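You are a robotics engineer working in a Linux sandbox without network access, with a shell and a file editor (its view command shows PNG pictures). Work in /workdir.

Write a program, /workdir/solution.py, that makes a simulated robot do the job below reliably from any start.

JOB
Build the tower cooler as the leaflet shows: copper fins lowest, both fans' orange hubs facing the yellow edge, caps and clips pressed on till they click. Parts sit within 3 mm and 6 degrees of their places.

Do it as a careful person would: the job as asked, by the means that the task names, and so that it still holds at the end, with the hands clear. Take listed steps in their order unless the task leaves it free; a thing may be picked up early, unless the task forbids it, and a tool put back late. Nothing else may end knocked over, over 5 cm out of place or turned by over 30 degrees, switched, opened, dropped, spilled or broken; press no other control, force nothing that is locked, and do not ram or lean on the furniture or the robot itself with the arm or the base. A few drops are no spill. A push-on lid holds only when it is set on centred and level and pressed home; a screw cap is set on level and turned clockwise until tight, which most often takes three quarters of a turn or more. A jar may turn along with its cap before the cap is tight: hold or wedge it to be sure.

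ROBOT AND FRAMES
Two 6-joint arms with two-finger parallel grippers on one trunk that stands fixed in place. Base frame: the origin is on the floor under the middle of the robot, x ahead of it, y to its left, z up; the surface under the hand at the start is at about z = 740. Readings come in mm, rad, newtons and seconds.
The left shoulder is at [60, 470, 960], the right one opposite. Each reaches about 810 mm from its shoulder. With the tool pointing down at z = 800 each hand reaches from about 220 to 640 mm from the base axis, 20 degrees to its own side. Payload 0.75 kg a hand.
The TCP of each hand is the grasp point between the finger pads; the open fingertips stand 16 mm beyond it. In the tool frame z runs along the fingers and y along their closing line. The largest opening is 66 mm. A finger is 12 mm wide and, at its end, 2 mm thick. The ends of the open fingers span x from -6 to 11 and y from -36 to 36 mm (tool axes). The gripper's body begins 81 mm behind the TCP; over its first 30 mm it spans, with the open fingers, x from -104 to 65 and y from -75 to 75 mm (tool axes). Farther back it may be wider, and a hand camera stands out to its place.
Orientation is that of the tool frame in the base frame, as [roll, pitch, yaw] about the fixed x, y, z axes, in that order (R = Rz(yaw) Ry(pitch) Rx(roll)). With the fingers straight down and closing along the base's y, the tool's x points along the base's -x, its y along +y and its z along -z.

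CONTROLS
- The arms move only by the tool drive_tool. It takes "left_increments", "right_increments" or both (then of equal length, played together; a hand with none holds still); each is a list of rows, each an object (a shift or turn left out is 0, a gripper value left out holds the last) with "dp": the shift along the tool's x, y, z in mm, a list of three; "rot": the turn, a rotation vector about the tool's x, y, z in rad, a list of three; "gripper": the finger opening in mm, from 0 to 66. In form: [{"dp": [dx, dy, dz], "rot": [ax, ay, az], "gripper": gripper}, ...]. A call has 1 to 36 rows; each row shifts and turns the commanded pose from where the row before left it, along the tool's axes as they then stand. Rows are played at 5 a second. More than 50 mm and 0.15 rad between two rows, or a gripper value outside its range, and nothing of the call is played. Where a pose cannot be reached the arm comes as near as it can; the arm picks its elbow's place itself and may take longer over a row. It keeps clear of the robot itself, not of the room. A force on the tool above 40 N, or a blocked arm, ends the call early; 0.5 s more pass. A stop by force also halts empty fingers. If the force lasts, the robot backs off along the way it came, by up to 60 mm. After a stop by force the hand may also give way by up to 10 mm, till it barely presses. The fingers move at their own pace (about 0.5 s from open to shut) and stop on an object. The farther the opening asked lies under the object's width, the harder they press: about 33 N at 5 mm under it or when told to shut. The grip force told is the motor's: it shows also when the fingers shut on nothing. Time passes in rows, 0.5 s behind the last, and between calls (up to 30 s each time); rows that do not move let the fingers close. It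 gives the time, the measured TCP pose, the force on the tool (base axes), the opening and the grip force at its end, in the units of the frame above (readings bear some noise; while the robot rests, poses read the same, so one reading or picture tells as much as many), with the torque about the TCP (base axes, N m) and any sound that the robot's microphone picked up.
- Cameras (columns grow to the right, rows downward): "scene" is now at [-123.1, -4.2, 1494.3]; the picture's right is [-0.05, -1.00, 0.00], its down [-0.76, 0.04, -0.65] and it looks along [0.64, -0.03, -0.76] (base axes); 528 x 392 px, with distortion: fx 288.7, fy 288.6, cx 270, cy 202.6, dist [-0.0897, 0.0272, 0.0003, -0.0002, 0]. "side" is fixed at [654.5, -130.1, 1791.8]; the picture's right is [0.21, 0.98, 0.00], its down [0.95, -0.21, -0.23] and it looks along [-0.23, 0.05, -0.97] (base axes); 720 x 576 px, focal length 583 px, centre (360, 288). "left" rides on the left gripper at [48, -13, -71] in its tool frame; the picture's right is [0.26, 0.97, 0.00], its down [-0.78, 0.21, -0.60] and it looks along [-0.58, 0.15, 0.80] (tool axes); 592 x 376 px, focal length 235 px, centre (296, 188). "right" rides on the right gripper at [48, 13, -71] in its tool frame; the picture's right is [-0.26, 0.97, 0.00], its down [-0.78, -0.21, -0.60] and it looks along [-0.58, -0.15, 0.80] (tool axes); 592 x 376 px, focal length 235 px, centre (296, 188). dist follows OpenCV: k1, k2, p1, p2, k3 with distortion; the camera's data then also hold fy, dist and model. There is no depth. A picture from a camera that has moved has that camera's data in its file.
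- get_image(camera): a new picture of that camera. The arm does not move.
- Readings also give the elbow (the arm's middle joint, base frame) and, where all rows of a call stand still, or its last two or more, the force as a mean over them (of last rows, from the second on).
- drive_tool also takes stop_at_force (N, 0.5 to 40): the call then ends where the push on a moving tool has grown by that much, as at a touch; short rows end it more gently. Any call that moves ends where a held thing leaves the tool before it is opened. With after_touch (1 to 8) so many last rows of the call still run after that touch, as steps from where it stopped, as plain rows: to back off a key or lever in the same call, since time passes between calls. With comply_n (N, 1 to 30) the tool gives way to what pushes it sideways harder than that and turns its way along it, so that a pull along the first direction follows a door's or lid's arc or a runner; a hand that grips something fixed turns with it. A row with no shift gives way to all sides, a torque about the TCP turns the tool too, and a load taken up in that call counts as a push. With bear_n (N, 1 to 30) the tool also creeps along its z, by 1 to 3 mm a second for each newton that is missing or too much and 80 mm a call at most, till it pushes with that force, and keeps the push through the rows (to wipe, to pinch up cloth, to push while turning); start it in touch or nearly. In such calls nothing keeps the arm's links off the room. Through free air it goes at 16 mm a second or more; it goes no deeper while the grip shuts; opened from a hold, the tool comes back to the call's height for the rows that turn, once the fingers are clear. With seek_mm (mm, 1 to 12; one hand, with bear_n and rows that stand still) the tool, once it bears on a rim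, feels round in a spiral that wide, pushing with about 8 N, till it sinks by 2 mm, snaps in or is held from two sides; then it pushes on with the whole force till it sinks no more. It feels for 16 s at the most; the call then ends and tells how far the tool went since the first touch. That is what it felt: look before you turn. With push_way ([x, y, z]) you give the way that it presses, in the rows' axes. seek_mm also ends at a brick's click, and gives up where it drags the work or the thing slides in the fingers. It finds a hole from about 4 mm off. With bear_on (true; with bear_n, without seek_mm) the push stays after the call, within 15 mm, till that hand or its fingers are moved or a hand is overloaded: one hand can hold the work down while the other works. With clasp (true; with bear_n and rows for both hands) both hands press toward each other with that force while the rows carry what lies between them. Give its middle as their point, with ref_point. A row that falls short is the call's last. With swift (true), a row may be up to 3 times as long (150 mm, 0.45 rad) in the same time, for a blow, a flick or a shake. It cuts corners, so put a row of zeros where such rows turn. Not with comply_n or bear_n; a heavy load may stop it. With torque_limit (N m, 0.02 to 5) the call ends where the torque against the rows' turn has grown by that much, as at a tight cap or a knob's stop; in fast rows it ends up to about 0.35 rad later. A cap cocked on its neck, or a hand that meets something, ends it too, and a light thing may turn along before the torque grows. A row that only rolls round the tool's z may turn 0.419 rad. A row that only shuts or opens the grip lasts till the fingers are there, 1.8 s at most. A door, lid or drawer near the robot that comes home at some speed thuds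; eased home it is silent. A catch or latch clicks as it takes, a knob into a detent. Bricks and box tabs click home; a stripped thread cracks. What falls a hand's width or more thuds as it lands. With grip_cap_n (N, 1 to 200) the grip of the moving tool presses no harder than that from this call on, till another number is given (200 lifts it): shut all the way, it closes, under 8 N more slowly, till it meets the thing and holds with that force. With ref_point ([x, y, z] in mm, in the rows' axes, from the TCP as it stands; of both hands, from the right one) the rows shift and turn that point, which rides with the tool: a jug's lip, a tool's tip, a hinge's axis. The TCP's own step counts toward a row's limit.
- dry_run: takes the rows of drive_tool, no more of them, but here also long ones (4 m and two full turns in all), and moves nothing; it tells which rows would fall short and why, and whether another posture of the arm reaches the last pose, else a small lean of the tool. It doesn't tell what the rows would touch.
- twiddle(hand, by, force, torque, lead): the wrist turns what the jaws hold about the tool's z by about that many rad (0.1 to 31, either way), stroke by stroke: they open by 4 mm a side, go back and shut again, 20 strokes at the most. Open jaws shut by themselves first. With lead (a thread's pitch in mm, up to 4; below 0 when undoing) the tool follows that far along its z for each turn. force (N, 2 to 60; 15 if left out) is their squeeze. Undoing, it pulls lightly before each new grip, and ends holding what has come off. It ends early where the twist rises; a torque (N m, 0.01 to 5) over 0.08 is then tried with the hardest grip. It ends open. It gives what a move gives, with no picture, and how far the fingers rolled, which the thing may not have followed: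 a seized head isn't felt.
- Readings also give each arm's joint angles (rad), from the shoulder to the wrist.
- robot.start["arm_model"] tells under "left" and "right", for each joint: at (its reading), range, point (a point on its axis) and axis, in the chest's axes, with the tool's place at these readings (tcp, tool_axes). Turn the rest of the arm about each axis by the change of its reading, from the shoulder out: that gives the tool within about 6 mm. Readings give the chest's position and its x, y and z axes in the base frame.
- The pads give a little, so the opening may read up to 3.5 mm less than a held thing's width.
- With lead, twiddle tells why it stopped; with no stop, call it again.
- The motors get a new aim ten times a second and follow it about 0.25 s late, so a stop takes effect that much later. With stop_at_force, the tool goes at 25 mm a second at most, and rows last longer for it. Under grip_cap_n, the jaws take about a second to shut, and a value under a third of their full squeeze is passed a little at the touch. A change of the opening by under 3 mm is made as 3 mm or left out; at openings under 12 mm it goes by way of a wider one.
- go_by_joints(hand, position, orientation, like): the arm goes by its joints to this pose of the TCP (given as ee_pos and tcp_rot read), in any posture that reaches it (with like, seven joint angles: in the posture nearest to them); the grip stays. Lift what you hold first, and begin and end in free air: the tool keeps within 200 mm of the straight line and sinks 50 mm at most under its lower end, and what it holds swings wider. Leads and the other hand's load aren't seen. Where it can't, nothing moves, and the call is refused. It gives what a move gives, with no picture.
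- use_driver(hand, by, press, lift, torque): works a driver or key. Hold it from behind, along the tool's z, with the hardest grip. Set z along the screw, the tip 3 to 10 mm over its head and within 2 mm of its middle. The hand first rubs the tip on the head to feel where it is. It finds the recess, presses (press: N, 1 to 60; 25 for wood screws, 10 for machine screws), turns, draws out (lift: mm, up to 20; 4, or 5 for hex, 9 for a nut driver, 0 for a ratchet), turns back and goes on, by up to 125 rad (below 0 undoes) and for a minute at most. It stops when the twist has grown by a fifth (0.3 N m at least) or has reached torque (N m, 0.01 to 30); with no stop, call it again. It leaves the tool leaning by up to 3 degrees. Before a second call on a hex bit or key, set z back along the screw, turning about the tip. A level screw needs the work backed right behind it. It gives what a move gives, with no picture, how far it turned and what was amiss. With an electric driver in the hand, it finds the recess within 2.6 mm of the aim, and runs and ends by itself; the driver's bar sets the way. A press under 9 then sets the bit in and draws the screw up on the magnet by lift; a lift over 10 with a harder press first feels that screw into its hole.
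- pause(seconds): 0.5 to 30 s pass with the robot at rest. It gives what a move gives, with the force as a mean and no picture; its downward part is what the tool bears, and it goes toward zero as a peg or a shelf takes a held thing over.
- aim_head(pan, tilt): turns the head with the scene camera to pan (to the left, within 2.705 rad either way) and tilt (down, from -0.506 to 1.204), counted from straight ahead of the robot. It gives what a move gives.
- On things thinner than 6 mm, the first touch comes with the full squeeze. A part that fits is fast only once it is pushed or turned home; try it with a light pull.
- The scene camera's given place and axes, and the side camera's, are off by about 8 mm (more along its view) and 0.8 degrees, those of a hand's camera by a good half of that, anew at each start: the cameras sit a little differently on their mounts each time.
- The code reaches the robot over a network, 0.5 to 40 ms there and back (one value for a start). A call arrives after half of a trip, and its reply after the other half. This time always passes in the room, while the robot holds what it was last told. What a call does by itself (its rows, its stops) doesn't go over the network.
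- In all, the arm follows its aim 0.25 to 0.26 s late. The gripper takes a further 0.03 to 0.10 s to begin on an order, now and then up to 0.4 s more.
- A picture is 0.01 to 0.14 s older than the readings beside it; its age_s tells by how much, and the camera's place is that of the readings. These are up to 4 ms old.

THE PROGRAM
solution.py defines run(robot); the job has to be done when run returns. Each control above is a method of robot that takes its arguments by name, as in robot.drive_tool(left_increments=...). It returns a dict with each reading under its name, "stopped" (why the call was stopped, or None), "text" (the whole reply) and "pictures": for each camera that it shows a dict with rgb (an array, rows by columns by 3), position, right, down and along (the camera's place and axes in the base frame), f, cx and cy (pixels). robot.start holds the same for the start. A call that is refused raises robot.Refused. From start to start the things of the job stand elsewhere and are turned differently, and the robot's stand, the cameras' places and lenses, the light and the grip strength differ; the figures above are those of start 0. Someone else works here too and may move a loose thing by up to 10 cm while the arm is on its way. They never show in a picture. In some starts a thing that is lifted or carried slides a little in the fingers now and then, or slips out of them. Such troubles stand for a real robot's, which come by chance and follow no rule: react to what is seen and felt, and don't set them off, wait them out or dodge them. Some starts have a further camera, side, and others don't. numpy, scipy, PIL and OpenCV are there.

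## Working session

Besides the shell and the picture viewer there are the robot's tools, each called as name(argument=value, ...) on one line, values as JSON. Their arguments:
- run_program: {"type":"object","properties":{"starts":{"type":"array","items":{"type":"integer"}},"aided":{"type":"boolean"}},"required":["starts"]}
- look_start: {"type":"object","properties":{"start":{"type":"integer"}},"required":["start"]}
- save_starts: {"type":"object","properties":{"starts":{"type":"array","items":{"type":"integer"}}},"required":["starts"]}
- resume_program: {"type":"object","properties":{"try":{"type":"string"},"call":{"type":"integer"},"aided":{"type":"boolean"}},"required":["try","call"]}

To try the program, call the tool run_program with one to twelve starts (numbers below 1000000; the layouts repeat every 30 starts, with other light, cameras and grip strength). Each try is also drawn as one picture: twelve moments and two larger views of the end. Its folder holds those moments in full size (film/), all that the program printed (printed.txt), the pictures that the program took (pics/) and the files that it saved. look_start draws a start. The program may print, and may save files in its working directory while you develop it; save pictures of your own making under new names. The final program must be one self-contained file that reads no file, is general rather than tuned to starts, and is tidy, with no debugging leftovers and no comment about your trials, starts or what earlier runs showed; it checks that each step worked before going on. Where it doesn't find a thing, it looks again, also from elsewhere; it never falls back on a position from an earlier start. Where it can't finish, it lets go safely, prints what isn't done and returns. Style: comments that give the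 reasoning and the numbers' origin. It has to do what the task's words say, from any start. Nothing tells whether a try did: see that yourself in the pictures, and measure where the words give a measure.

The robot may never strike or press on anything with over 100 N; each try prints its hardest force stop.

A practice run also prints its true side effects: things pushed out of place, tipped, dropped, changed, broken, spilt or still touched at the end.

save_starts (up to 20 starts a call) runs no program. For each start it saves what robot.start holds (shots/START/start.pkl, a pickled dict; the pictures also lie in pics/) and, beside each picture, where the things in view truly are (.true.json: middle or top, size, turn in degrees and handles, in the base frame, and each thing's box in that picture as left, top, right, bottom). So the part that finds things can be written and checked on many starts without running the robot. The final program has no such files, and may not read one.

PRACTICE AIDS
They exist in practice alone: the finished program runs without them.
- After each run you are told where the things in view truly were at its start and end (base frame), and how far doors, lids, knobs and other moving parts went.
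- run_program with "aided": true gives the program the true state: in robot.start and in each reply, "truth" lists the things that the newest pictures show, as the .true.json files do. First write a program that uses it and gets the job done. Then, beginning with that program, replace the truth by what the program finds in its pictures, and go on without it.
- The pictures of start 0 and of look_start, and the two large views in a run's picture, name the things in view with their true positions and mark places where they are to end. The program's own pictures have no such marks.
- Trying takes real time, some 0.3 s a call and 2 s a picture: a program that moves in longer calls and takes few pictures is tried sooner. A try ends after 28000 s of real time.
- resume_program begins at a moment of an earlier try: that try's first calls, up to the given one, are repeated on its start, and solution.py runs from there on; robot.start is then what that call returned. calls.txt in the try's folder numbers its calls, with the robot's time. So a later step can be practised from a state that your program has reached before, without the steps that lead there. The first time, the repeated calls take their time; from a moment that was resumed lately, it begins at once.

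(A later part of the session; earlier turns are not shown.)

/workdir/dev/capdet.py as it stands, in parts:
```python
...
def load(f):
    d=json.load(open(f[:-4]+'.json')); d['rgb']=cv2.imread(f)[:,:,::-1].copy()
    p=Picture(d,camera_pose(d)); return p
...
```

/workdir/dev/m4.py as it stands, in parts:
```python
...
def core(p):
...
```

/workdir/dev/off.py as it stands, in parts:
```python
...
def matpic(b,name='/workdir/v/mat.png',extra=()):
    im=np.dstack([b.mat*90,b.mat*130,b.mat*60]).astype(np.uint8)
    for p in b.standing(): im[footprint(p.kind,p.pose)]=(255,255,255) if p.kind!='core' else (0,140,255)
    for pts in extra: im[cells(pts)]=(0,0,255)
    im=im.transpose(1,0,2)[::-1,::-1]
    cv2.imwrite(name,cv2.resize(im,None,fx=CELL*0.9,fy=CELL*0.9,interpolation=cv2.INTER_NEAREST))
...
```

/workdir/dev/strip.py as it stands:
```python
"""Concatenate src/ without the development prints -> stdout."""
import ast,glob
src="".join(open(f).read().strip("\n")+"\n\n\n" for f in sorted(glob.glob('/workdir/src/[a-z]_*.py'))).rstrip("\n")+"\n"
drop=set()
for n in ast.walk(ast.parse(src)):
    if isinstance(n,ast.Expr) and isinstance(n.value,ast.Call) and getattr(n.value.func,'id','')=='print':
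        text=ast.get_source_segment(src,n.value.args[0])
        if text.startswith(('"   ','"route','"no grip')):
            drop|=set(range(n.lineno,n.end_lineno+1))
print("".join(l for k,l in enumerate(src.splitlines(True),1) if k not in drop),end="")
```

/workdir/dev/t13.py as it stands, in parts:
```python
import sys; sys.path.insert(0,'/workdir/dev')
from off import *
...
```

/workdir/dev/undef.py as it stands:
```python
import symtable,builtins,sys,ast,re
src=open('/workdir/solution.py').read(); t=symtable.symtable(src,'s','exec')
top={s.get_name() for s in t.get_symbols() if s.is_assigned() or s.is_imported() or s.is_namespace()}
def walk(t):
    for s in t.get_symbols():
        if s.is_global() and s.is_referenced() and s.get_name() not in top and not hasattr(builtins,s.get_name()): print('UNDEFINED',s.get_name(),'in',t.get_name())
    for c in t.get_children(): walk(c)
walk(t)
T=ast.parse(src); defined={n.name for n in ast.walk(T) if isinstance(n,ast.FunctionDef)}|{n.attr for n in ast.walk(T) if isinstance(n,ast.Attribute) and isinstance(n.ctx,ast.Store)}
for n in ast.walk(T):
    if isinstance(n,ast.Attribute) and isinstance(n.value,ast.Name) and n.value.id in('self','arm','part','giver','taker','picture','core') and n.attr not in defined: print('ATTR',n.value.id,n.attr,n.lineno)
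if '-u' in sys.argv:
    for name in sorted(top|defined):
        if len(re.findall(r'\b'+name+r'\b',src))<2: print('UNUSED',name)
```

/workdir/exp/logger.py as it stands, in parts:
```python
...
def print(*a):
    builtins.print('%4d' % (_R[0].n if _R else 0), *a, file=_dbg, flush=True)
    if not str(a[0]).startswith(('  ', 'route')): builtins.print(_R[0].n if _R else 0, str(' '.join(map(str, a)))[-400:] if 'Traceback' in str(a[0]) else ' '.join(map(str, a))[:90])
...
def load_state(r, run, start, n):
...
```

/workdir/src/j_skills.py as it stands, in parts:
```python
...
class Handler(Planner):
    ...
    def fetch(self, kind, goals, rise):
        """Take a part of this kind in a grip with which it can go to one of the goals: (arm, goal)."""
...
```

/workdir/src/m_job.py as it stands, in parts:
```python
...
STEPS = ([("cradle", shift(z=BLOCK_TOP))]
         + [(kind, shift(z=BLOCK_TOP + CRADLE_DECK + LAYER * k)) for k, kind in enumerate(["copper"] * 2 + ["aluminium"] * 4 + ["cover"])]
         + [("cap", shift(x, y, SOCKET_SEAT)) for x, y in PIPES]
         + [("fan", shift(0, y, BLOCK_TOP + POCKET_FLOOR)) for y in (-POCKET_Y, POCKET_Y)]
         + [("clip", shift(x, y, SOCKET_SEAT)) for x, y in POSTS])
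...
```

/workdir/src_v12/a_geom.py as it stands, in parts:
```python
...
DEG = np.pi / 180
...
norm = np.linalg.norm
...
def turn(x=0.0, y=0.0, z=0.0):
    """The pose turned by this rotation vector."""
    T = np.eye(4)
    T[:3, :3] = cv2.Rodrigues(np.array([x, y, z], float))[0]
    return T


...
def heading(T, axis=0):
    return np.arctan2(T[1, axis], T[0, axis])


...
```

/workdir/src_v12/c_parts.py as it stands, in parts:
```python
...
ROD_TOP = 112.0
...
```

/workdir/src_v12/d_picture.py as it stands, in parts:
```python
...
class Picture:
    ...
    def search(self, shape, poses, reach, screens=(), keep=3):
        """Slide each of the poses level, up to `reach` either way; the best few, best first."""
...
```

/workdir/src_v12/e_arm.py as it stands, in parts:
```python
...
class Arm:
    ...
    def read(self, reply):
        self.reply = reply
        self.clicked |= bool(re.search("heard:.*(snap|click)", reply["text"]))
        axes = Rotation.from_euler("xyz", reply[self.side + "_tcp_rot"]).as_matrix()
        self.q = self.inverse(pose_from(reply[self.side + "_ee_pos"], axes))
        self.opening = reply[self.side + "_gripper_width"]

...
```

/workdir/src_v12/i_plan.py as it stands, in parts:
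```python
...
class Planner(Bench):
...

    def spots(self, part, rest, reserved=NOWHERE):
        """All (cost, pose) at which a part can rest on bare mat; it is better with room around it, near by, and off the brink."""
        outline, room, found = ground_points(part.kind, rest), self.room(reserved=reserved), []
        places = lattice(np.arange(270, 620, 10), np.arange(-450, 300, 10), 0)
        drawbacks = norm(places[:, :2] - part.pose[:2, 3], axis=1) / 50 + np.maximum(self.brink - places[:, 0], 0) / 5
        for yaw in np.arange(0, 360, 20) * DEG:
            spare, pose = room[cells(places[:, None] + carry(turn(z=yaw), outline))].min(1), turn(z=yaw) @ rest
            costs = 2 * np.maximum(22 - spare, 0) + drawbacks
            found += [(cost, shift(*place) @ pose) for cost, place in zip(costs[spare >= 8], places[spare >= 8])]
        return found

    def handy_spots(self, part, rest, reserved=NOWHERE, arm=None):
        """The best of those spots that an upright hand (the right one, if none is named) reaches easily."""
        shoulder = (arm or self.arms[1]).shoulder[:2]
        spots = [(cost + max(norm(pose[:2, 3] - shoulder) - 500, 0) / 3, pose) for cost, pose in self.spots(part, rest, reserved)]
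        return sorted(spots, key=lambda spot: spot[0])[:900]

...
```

View /workdir/v/a.png

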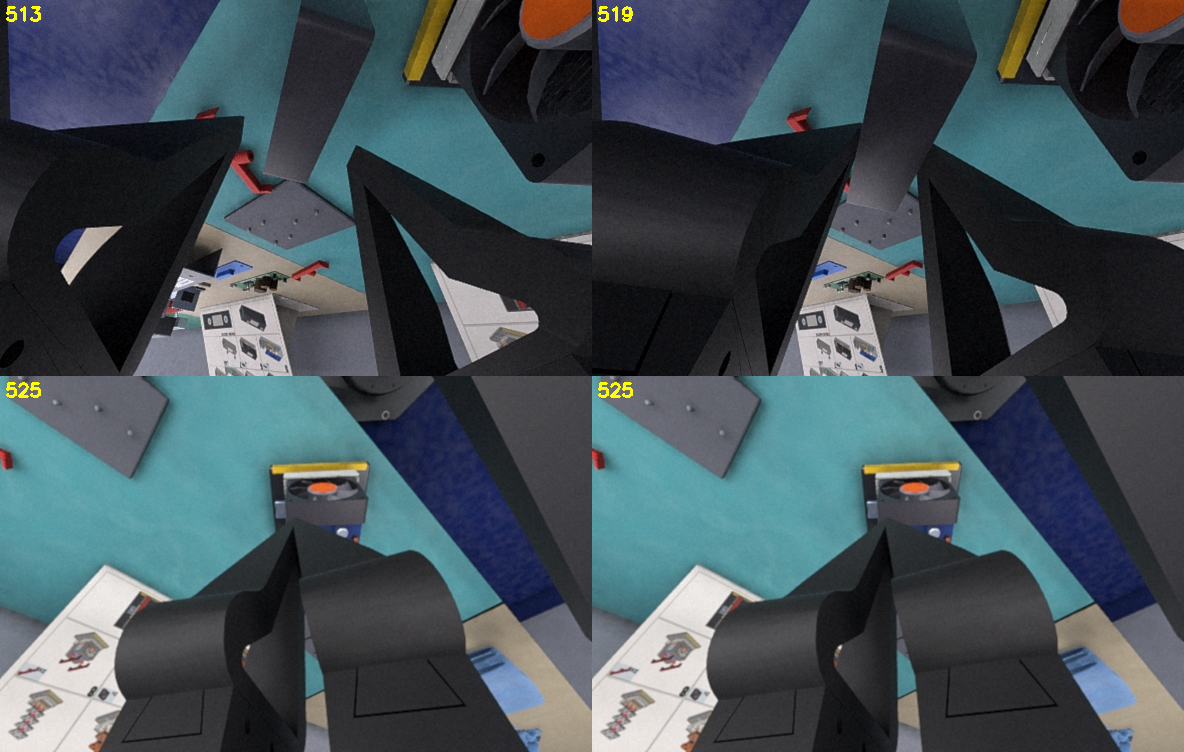

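```bash
cd /workdir && cat > dev/slips.py <<'E'
import sys,glob,pickle,re,numpy as np
rows=[]
for f in sorted(glob.glob('/workdir/runs/0[3-9]*/log.pkl')):
    d=f[:-8]
    try: dbg=open(d+'/debug.txt').read()
    except: continue
    ns=[(int(m[1]),'nat') for m in re.finditer(r'(?m)^ *(\d+) Once more, as .*(held thing left|has left the fingers)',dbg)]+[(int(m[1])+1,'forced') for m in re.finditer(r'(?m)^ *(\d+) DROP',dbg)]
    if not ns: continue
    L=pickle.load(open(f,'rb')); by={e['n']:e for e in L}
    for n,how in ns:
        if n not in by: continue
        kind=[m[2] for m in re.finditer(r'(?m)^ *(\d+) +pick (\w+)',dbg) if int(m[1])<=n]
        if not kind or kind[-1]=='core': continue
        kind=kind[-1]; name={'cradle':'fan cradle','copper':'copper fin pack','aluminium':'aluminium fin pack','cover':'top cover','fan':'cooler fan','cap':'pipe cap','clip':'fan clip'}[kind]
        def tr(k,step):
            for j in range(k,k+step*8,step):
                if j in by and by[j]['out'].get('truth'): return [t for t in by[j]['out']['truth'] if t['name']==name]
            return []
        a,b=tr(n-1,-1),tr(n+2,1)
        if len(a)!=len(b) or not a: continue
        k=int(np.argmax([np.linalg.norm(np.subtract(x['centre'],y['centre'])) for x,y in zip(a,b)]))
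        side='left' if 'left_increments' in by[n]['kw'] else 'right'
        row=re.search(r'row (\d+)',by[n]['out'].get('stopped') or '')
        rows.append((kind,how,d[-13:],n,row and int(row[1]),len(by[n]['kw'].get(side+'_increments',())),np.round(by[n]['out'][side+'_ee_pos']).tolist(),a[k]['centre'],b[k]['centre'],b[k]['tilt']))
    del L,by
pickle.dump(rows,open('/tmp/slips.pkl','wb'))
E
python dev/slips.py; cat > /tmp/t.py <<'E'
import pickle,numpy as np
R=pickle.load(open('/tmp/slips.pkl','rb'))
from collections import Counter
print(Counter((r[0],r[1]) for r in R))
for r in sorted(R):
    if r[1]=='nat': print(r[0][:4],r[2][-12:],r[4],r[5],'hand',[int(v) for v in r[6]],'from',[int(v) for v in r[7]],'to',[int(v) for v in r[8]],r[9],'OFF' if r[8][2]<700 else '')
print([ (r[0],r[6],r[8]) for r in R if r[1]!='nat' and r[8][2]<700])
E
python /tmp/t.py | cut -c1-300
```

```text
Counter({('cap', 'forced'): 37, ('fan', 'forced'): 36, ('clip', 'forced'): 34, ('aluminium', 'forced'): 22, ('cradle', 'forced'): 19, ('copper', 'nat'): 18, ('fan', 'nat'): 15, ('copper', 'forced'): 12, ('cradle', 'nat'): 9, ('aluminium', 'nat'): 8, ('cap', 'nat'): 6, ('clip', 'nat'): 4, ('cover', '
alum 059_start182 15 20 hand [453, 135, 903] from [479, 355, 783] to [465, 165, 749] 7 
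alum 059_start198 21 27 hand [383, 119, 899] from [430, 221, 785] to [388, 130, 744] 0 
alum 059_start198 7 7 hand [390, 129, 782] from [388, 130, 744] to [389, 130, 744] 0 
alum 068_start114 13 13 hand [442, 62, 883] from [317, 184, 785] to [437, 61, 744] 0 
alum s/051_start1 6 24 hand [372, 93, 900] from [373, 123, 781] to [383, 83, 756] 17 
alum s/051_start8 19 19 hand [291, 63, 887] from [489, 121, 780] to [282, 57, 744] 0 
alum s/051_start8 10 19 hand [278, 124, 898] from [260, 150, 769] to [267, 129, 744] 0 
alum /053_start51 10 22 hand [496, 230, 894] from [532, 306, 781] to [512, 270, 759] 1 
cap 058_start162 7 14 hand [331, -113, 904] from [311, -163, 772] to [310, -164, 746] 0 
cap s/041_start1 7 16 hand [549, -197, 908] from [589, -177, 768] to [589, -178, 746] 0 
cap /042_start16 7 18 hand [542, -175, 898] from [558, -192, 767] to [554, -194, 746] 0 
cap /048_start20 5 22 hand [351, -403, 888] from [348, -404, 772] to [349, -404, 746] 0 
cap /048_start21 8 12 hand [327, -68, 901] from [303, -114, 770] to [306, -110, 746] 0 
cap /053_start51 20 20 hand [384, -110, 782] from [408, -51, 767] to [382, -114, 746] 0 
clip 059_start147 9 22 hand [543, -180, 899] from [541, -298, 769] to [544, -273, 746] 96 
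clip 059_start186 6 28 hand [563, -420, 895] from [349, -356, 746] to [349, -356, 746] 96 
clip s/041_start6 5 6 hand [318, -333, 886] from [347, -356, 771] to [349, -360, 746] 96 
clip s/051_start4 7 23 hand [473, -128, 918] from [341, 51, 856] to [341, 51, 856] 0 
copp 059_start202 5 18 hand [603, 295, 892] from [605, 303, 782] to [581, 306, 757] 14 
copp 059_start204 8 14 hand [399, 140, 902] from [385, 203, 782] to [368, 187, 758] 15 
copp 068_start107 7 21 hand [599, 272, 900] from [629, 343, 778] to [617, 340, 759] 1 
copp s/041_start6 10 15 hand [352, 61, 904] from [439, 131, 772] to [388, 86, 754] 14 
copp s/041_start8 5 5 hand [478, 234, 899] from [477, 241, 781] to [473, 232, 759] 1 
copp s/051_start1 7 7 hand [296, -25, 784] from [295, -25, 744] to [293, -27, 744] 0 
copp /042_start16 7 7 hand [494, 188, 793] from [491, 191, 757] to [490, 192, 757] 13 
copp /042_start18 7 27 hand [483, 186, 900] from [501, 205, 780] to [499, 206, 759] 0 
copp /042_start18 26 27 hand [341, 96, 896] from [600, 291, 780] to [350, 99, 744] 0 
copp /048_start17 6 16 hand [518, 196, 900] from [532, 231, 778] to [532, 230, 759] 1 
copp /052_start30 7 7 hand [486, 232, 797] from [387, -50, 788] to [387, -50, 788] 0 
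copp /052_start32 6 20 hand [554, 323, 905] from [551, 364, 781] to [551, 364, 759] 0 
copp /053_start54 12 18 hand [448, 115, 908] from [435, 326, 783] to [460, 155, 759] 21 
copp /063_start72 7 13 hand [432, 131, 902] from [431, 188, 781] to [433, 187, 759] 0 
copp /063_start72 7 17 hand [514, 221, 901] from [526, 279, 780] to [527, 277, 759] 0 
copp /065_start80 1 4 hand [417, 155, 797] from [419, 161, 759] to [419, 161, 759] 0 
copp /065_start86 7 7 hand [502, 256, 796] from [500, 262, 759] to [501, 262, 759] 0 
copp /066_start95 7 20 hand [567, 327, 901] from [570, 374, 779] to [569, 373, 759] 0 
cove 059_start147 13 19 hand [452, -157, 899] from [549, -265, 767] to [467, -175, 748] 6 
cove 059_start202 6 26 hand [580, -102, 892] from [597, -89, 761] to [557, -98, 744] 0 
crad 058_start152 7 7 hand [575, -142, 791] from [575, -143, 751] to [573, -143, 751] 0 
crad 059_start182 5 7 hand [576, -180, 785] from [580, -172, 751] to [580, -173, 751] 0 
crad 068_start107 12 28 hand [499, -130, 910] from [447, -84, 773] to [485, -116, 755] 6 
crad 068_start107 6 19 hand [496, -133, 914] from [484, -118, 775] to [482, -117, 756] 4 
crad s/051_start4 10 14 hand [313, -169, 912] from [337, -138, 774] to [319, -164, 756] 5 
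crad /048_start20 6 27 hand [522, -184, 910] from [529, -195, 770] to [529, -194, 751] 0 
crad /065_start85 6 26 hand [557, -209, 907] from [556, -214, 773] to [555, -213, 751] 0 
crad /066_start95 7 18 hand [348, -56, 914] from [319, -67, 773] to [321, -72, 751] 0 
crad /066_start98 11 24 hand [391, -75, 914] from [407, -229, 774] to [430, -127, 769] 15 
fan 059_start147 5 22 hand [538, -322, 939] from [539, -324, 801] to [532, -326, 780] 0 
fan 059_start180 7 7 hand [308, -353, 853] from [310, -354, 780] to [309, -355, 780] 0 
fan 059_start207 5 33 hand [557, -174, 943] from [577, -169, 798] to [574, -167, 780] 0 
fan 060_start232 24 26 hand [476, -140, 865] from [636, -203, 801] to [482, -130, 780] 0 
fan 068_start111 8 17 hand [331, -58, 974] from [304, -117, 800] to [195, -12, 86] 90 OFF
fan 068_start114 7 7 hand [307, 23, 848] from [305, 17, 780] to [304, 19, 780] 0 
fan s/041_start6 6 19 hand [543, -193, 960] from [552, -204, 800] to [550, -205, 780] 0 
fan s/051_start1 6 11 hand [498, -300, 963] from [500, -310, 802] to [524, -356, 758] 82 
fan s/051_start2 31 31 hand [300, -189, 848] from [326, -78, 803] to [301, -191, 780] 0 
fan s/051_start8 4 4 hand [527, -345, 933] from [527, -347, 801] to [527, -347, 780] 0 
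fan /042_start16 6 36 hand [546, -275, 965] from [550, -277, 799] to [549, -277, 780] 0 
fan /042_start17 6 29 hand [318, -202, 965] from [315, -198, 805] to [314, -188, 780] 0 
fan /052_start40 6 19 hand [610, -278, 970] from [630, -291, 803] to [621, -294, 780] 0 
fan /063_start70 4 16 hand [406, -158, 922] from [405, -159, 801] to [406, -163, 780] 0 
fan /067_start97 7 7 hand [598, -455, 845] from [598, -453, 780] to [595, -455, 780] 0 
[('fan', [275.0, -159.0, 973.0], [496.0, -637.0, 12.0])]
```

```bash
cd /workdir && cat > /tmp/t.py <<'E'
import sys; sys.path.insert(0,'/workdir/dev')
from off import *
import inspect
class Stop(Exception): pass
def trial(run,st,n):
    b=load_state(None,run,st,n); kind,seat=STEPS[len(b.built)]
    def pick(arm,part,grip): 
        pass
    def put(arm,goal): print('   put',arm.side,goal[:3,3],round(heading(goal)/DEG)); raise Stop
    b.pick=pick; b.put=put
    turns = {"fan": (0,), "cap": range(0, 360, 15)}.get(kind, (0, 180))
    try: print('   direct',b.fetch(kind, [(0, b.core.pose @ seat @ turn(z=a * DEG)) for a in turns], ROD_TOP - seat[2, 3] + 22)[0].side)
    except Stop: pass
    return b
src=open('/workdir/src/i_plan.py').read()
import re,textwrap
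f=textwrap.dedent(src[src.index('    def spots('):src.index('    def handy_spots')])
for k in (5,2,1):
    exec(f.replace('places[:, 0], 0) / 5','places[:, 0], 0) / %s'%k)); Planner.spots=spots
    print(k); b=trial(68,111,490)
matpic(b)
E
python /tmp/t.py | cut -c1-200; for r in 063 065 066 068; do cat runs/${r}_*/debug.txt | grep -c "put miss"; done
```

```text
5
   put right [ 300. -120.  740.] -60
2
   put right [450.  80. 740.] -140
1
   put right [450.  80. 740.] -140
45
51
44
38
```

View /workdir/v/mat.png

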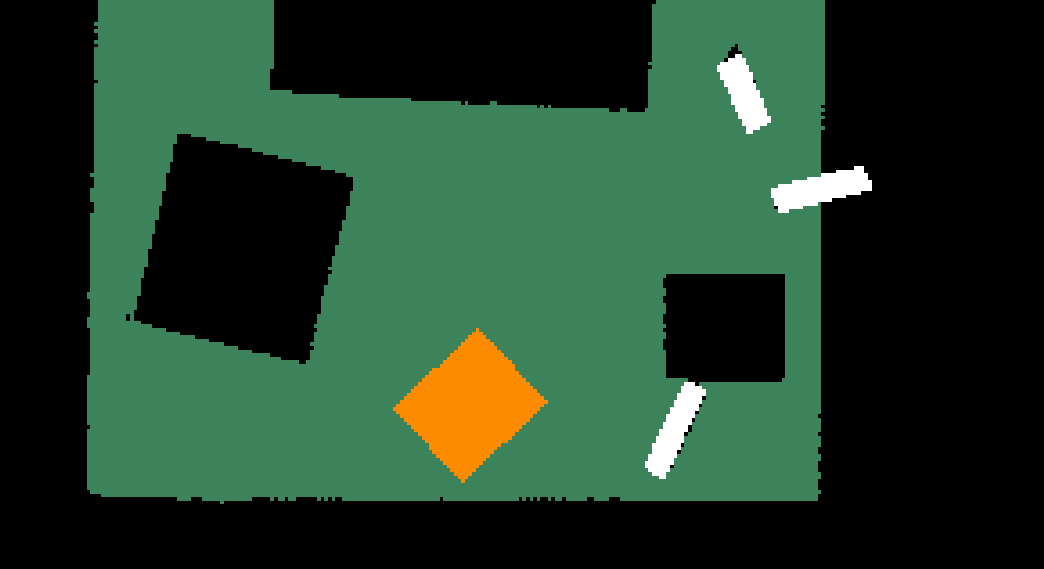

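```bash
cd /workdir && sed -i 's|np.maximum(self.brink - places\[:, 0\], 0) / 5|np.maximum(self.brink - places[:, 0], 0) / 2|' src/i_plan.py && grep -c "places\[:, 0\], 0) / 2" src/i_plan.py; awk '$1>=385 && $1<=505' runs/068_start104/debug.txt | grep -v "load \|hover" | cut -c1-150 | head -40; echo; awk '$1>=375 && $1<=415' runs/068_start108/debug.txt | cut -c1-190 | head -20;  awk '$1>=255 && $1<=300' runs/068_start108/debug.txt | cut -c1-190 | head -20
```

```text
1
 385    sinks to 25.2: 28.2 [-3.48  0.26  0.05  0.08  0.25] False
 386    sinks to -3.0: 1.3 [-0.25 -0.14 -0.06 -0.1   0.16] False
 389    measure core 0.8 264 [-0.03 -0.1   0.46  0.05 -0.17  0.08] [0.   0.14 0.75]
 389    over_seat aluminium 0.79 113 0 [-0.32 -0.41  1.18  0.01  0.21 -0.19]
 389    near [-0.32 -0.41  1.18  0.01  0.21 -0.19]
 389   STEP 6 aluminium
 391    measure aluminium 0.97 209 [ 0.31  1.03 -1.08 -0.01 -0.07 -0.43] [1. 1.]
 393    measure aluminium 0.97 208 [-0.92  0.27 -0.11 -0.    0.06 -0.03] [0.92 0.97]
 397    pick aluminium left pitch 8 skew 0 miss [ 0.5  -0.11  0.28] width 42.9 44.1 23.0
 401    measure core 0.72 88 [-0.13  0.11 -0.42 -0.09  0.19 -0.1 ] [0.   0.14 0.67]
 409    sinks to 16.8: 25.0 [-3.31  0.45  0.03 -0.16 -0.08] False
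 412    measure core 0.7 266 [-0.31  0.33  0.16 -0.04 -0.1  -0.11] [0.25 0.14 0.67]
 420    sinks to 16.8: 24.5 [-3.97 -0.01  0.07 -0.44  0.04] False
 423    measure core 0.84 195 [ 1.88 -0.49 -1.04  0.02 -0.09  0.28] [0.17 0.5  0.42]
 431    sinks to 16.8: 27.1 [-6.27  1.35 -0.08 -0.81 -0.1 ] False
 434    measure core 0.72 116 [-1.61  0.13  1.28  0.11  0.15 -0.18] [0.08 0.07 0.5 ]
 442    sinks to 16.8: 23.9 [-4.83  0.48 -0.13 -0.27 -0.05] False
 445    measure core 0.69 282 [-0.25  0.9  -0.05 -0.1  -0.07  0.06] [0.25 0.07 0.58]
 451    sinks to 16.8: 25.8 [-5.51  0.34 -0.15 -0.54  0.01] False
 454    measure core 0.72 304 [ 1.26 -0.17 -1.34  0.1  -0.4   0.09] [0.25 0.14 0.67]
 462    sinks to 16.8: 21.3 [-3.04  0.77 -0.03 -0.07  0.24] False
 465    measure core 0.77 122 [-0.97 -0.58  1.13 -0.02  0.48 -0.15] [0.17 0.07 0.42]
 473    sinks to 16.8: 26.1 [-6.39 -0.43 -0.26 -0.83  0.44] False
 474 Once more, as the aluminium does not go onto the rods.
 480    put miss [-0.02 -0.69 -1.13]
 484    measure aluminium 0.95 208 [ 0.1  -0.33 -1.39 -0.03  0.03  0.28] [1.   0.94]
 486    measure aluminium 0.96 209 [ 0.22 -0.48 -0.31  0.01 -0.07  0.02] [1. 1.]
 488    measure aluminium 0.96 208 [ 0.13  0.26 -0.06 -0.01  0.05  0.  ] [1.   0.94]
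 492    pick aluminium left pitch 8 skew 0 miss [-1.42  1.74 -1.11] width 42.9 44.1 22.6
 496    measure core 0.7 292 [-0.28  0.78  0.54 -0.07 -0.13 -0.02] [0.33 0.07 0.58]
 504    sinks to 16.8: 17.2 [-2.62 -0.75  0.03 -0.33 -0.1 ] False
 505    sinks to -3.0: 0.5 [-0.61 -0.91  0.06 -0.1   0.13] False

 378    hover h 2 miss [ 0.28 -0.23  1.66]
 379    sinks to 5.0: 7.0 [-2.65 -0.67 -0.01 -0.16  0.03] False
 380    stir 7.0 -> 3.5 [0.02 0.09] [3.1, 5.3, -0.6] False
 381    stir 3.5 -> 0.2 [0.28 0.35] [1.9, 5.1, 1.5] False
 382    heard: snap
 382    push 6 [ 0.52  0.43 -1.11] [-0.3, -2.0, 8.9] 11.0 True
 384   STEP 11 cap
 384 Once more, as the cap seems to lie where it cannot be taken.
 392    examine cap [728.44 245.29 748.15] 0 [[(0.8, True), (0.8, False)], [], []] 0.0
 398    examine cap [708.4   78.13 772.16] 0 [[(0.8, True), (0.8, False)], [(0.8, True)], [(0.8, True)]] 0.0
 402    examine cap [728.46 245.   748.15] 0 [[(0.8, True), (0.8, False)], [], []] 0.0
 407    examine cap [ 682.05 -161.7   748.15] 0 [[(0.8, True), (0.8, False)], [], []] 0.0
 414    examine cap [613.85  45.65 748.21] 0 [[(0.8, True), (0.8, False)], [(0.8, True)], [(0.8, True)]] 0.0
 256    measure core 0.8 259 [-0.05  0.13 -0.07  0.09  0.14  0.04] [0.17 0.14 0.08]
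 256    over_seat aluminium 0.9 141 0 [ 0.52 -0.07  1.05 -0.29 -0.14  0.03]
 256    near [ 0.52 -0.07  1.05 -0.29 -0.14  0.03]
 256   STEP 7 cover
 259    heights [0.84, 0.7, 0.84] 8
 259    measure cap 0.84 71 [-0.49 -1.6   0.01  0.22 -0.16 -0.01] 
 261    heights [0.83, 0.51, 0.83] 8
 261    measure cap 0.83 70 [ 0.16 -0.08  0.11  0.54 -0.33 -0.02] 
 265    pick cap right pitch 15 skew 0 miss [-0.62 -0.67  0.21] width 11.0 12 33.2
 267    load cap 0.32 26 [ 0.62 -0.    0.25  0.01 -0.03  0.  ]
 267    LOAD cap 0.89 23 [ 0.92 -0.05  2.16  0.02 -0.02 -0.01]
 267    LOAD cap 0.92 24 [-0.41  0.08  3.5   0.01 -0.35 -0.01]
 269    load cap 0.93 24 [ 0.02 -0.   -0.1   0.01  0.   -0.  ]
 271    put miss [0.75 1.71 1.62]
 275    heights [0.82, 0.82, 0.53] 0
 275    measure cap 0.82 70 [ 1.61 -0.22  0.17  0.14  0.26 -0.  ] 
 277    measure cover 0.95 205 [0.03 1.05 0.26 0.01 0.17 0.08] [1. 1.]
 279    measure cover 0.08 205 [-1.1   4.89  1.19  0.04  0.05 -0.66] [0.   0.97]
 279 Once more, as the cover is not where it was.
 286    examine cover [ 649.92 -365.82  744.73] 0 [[(0.95, True), (0.95, False)], [(0.93, True)], [(0.93, True)]] 0.0
```

```bash
cd /workdir && cat > /tmp/t.py <<'E'
import pickle,re,numpy as np,sys
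for d,lo,hi in (('068_start104',365,506),('065_start82',470,570)):
    L=pickle.load(open('/workdir/runs/%s/log.pkl'%d,'rb')); by={e['n']:e for e in L}
    for m in re.finditer(r'(?m)^ *(\d+) +hover h (.*)',open('/workdir/runs/%s/debug.txt'%d).read()):
        n=int(m[1])
        if lo<=n<=hi:
            s=''
            for k in (n,n+1):
                T=by[k]['out']['truth']; c=next(t for t in T if t['name']=='cooler core'); p=max((t for t in T if 'alu' in t['name']),key=lambda t:t['centre'][2])
                s+=' | %s yaw %d tilt %d'%((np.subtract(p['centre'],c['centre'])).astype(int),(p['yaw']-c['yaw']+90)%180-90,p['tilt'])
            print(d,n,m[2].ljust(30),s,by[n+1]['out']['left_force'], by[n]['out']['left_joint angles'][:6] if n<lo+45 else '')
E
python /tmp/t.py | cut -c1-240
```

```text
068_start104 384 6 miss [ 0.44 -0.22  5.47]      | [ 0 -1 64] yaw 0 tilt 0 | [ 0  0 53] yaw 0 tilt 0 [-0.3, 2.2, 2.0] [1.014, 0.846, 0.0, 0.852, 0.077, 1.3]
068_start104 408 2 miss [-0.44  0.16  1.34]      | [ 0  0 60] yaw 0 tilt 0 | [ 1 -1 58] yaw 0 tilt 0 [-2.6, 3.5, 8.3] [1.014, 0.855, 0.0, 0.848, 0.079, 1.306]
068_start104 419 2 miss [ 1.12 -0.11  1.37]      | [ 1  0 61] yaw 0 tilt 0 | [ 1 -1 58] yaw 0 tilt 0 [-2.6, 5.1, 10.2] 
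068_start104 430 2 miss [ 0.16 -0.61  2.31]      | [ 0 -3 60] yaw 0 tilt 0 | [ 2 -4 60] yaw 1 tilt 0 [0.0, 0.1, 12.1] 
068_start104 441 2 miss [-1.32 -0.42  0.09]      | [-1  0 60] yaw 0 tilt 0 | [ 0  0 58] yaw 0 tilt 0 [-2.3, 2.3, 7.7] 
068_start104 450 4.5 miss [-0.31 -0.19  6.6 ]    | [ 1 -2 66] yaw 0 tilt 0 | [ 2 -3 60] yaw 0 tilt 0 [-1.6, 2.8, 9.0] 
068_start104 461 2 miss [-0.41 -0.29  0.88]      | [-1 -1 59] yaw 0 tilt 0 | [ 0  0 54] yaw 0 tilt 0 [-0.7, 1.8, 1.7] 
068_start104 472 2 miss [-1.   -1.2   1.01]      | [ 1 -2 60] yaw 0 tilt 0 | [ 1 -3 60] yaw 0 tilt 0 [-0.1, -1.3, 11.4] 
068_start104 503 2 miss [-0.76  0.41  3.39]      | [ 0  0 63] yaw 0 tilt 0 | [ 0  0 51] yaw 0 tilt 0 [-0.5, -0.3, 1.9] 
065_start82 481 2 miss [0.6  0.89 1.28]         | [ 1  0 62] yaw 0 tilt 1 | [ 0 -2 59] yaw 0 tilt 0 [-2.3, 3.7, 9.4] [1.021, 0.679, 0.0, 1.206, 0.003, 1.005]
065_start82 490 4.5 miss [-0.34 -0.29  5.43]    | [ 0 -1 65] yaw 0 tilt 0 | [ 2 -4 60] yaw 0 tilt 0 [-1.9, 1.8, 8.9] [1.019, 0.668, 0.0, 1.215, 0.012, 0.997]
065_start82 501 2 miss [-0.44  0.67  0.43]      | [-1  0 61] yaw 0 tilt 0 | [ 1 -4 60] yaw 1 tilt 0 [-1.8, 3.4, 7.9] [1.018, 0.66, 0.0, 1.248, 0.016, 0.956]
065_start82 510 4.5 miss [0.09 0.34 4.66]       | [ 0  0 65] yaw 0 tilt 0 | [ 1 -1 58] yaw 0 tilt 0 [-2.7, 6.0, 9.6] [1.018, 0.637, 0.0, 1.278, 0.016, 0.922]
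065_start82 518 6 miss [ 0.12 -0.02  5.78]      | [ 1 -2 66] yaw -1 tilt 0 | [ 3 -3 60] yaw 0 tilt 0 [-1.9, 3.9, 8.3] 
065_start82 527 4.5 miss [-0.02 -0.29  5.16]    | [-1 -1 66] yaw 0 tilt 0 | [ 0 -1 58] yaw 0 tilt 0 [-1.3, 4.8, 12.5] 
065_start82 538 2 miss [-0.01 -0.07  1.4 ]      | [ 2 -1 62] yaw 0 tilt 0 | [ 3 -4 60] yaw 0 tilt 0 [-1.3, 2.9, 9.6] 
065_start82 567 3 miss [-0.2  -0.43  3.34]      | [ 0  0 64] yaw 1 tilt 1 | [ 1  0 52] yaw 0 tilt 1 [-0.4, -1.5, 0.9] 
```

```bash
cd /workdir && ls | head -50 && cat mk.sh && wc -l src/*.py | tail -20 && ls runs | tail -5
```

```text
__pycache__
dev
exp
mk.sh
pics
prod_v1.py
runs
shots
solution.py
src
src_v1
src_v10
src_v11
src_v12
src_v2
src_v3
src_v4
src_v5
src_v6
src_v7
src_v8
src_v9
start0
v
#!/bin/bash
# mk.sh exp/eN.py  -> experiment build ; no arg -> production build (development prints stripped)
cd /workdir; if [ -n "$1" ]; then cat src/[a-z]_*.py exp/logger.py $1 > solution.py; else python dev/strip.py > solution.py; fi; python -m py_compile solution.py
python dev/undef.py
    95 src/a_geom.py
    93 src/b_shape.py
   149 src/c_parts.py
   201 src/d_picture.py
   265 src/e_arm.py
   297 src/f_sight.py
   180 src/g_world.py
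   353 src/h_bench.py
   351 src/i_plan.py
   367 src/j_skills.py
   151 src/k_site.py
   252 src/l_fitting.py
   122 src/m_job.py
    11 src/z_run.py
  2887 total
068_start110
068_start111
068_start112
068_start113
068_start114
```

```bash
cd /workdir && cp -r src src_v13 && ./mk.sh exp/full.py && cat exp/full.py | head -30 && wc -l solution.py
```

```text
def run(robot):
    r = Logged(robot); job(r, Builder(r))
2962 solution.py
```

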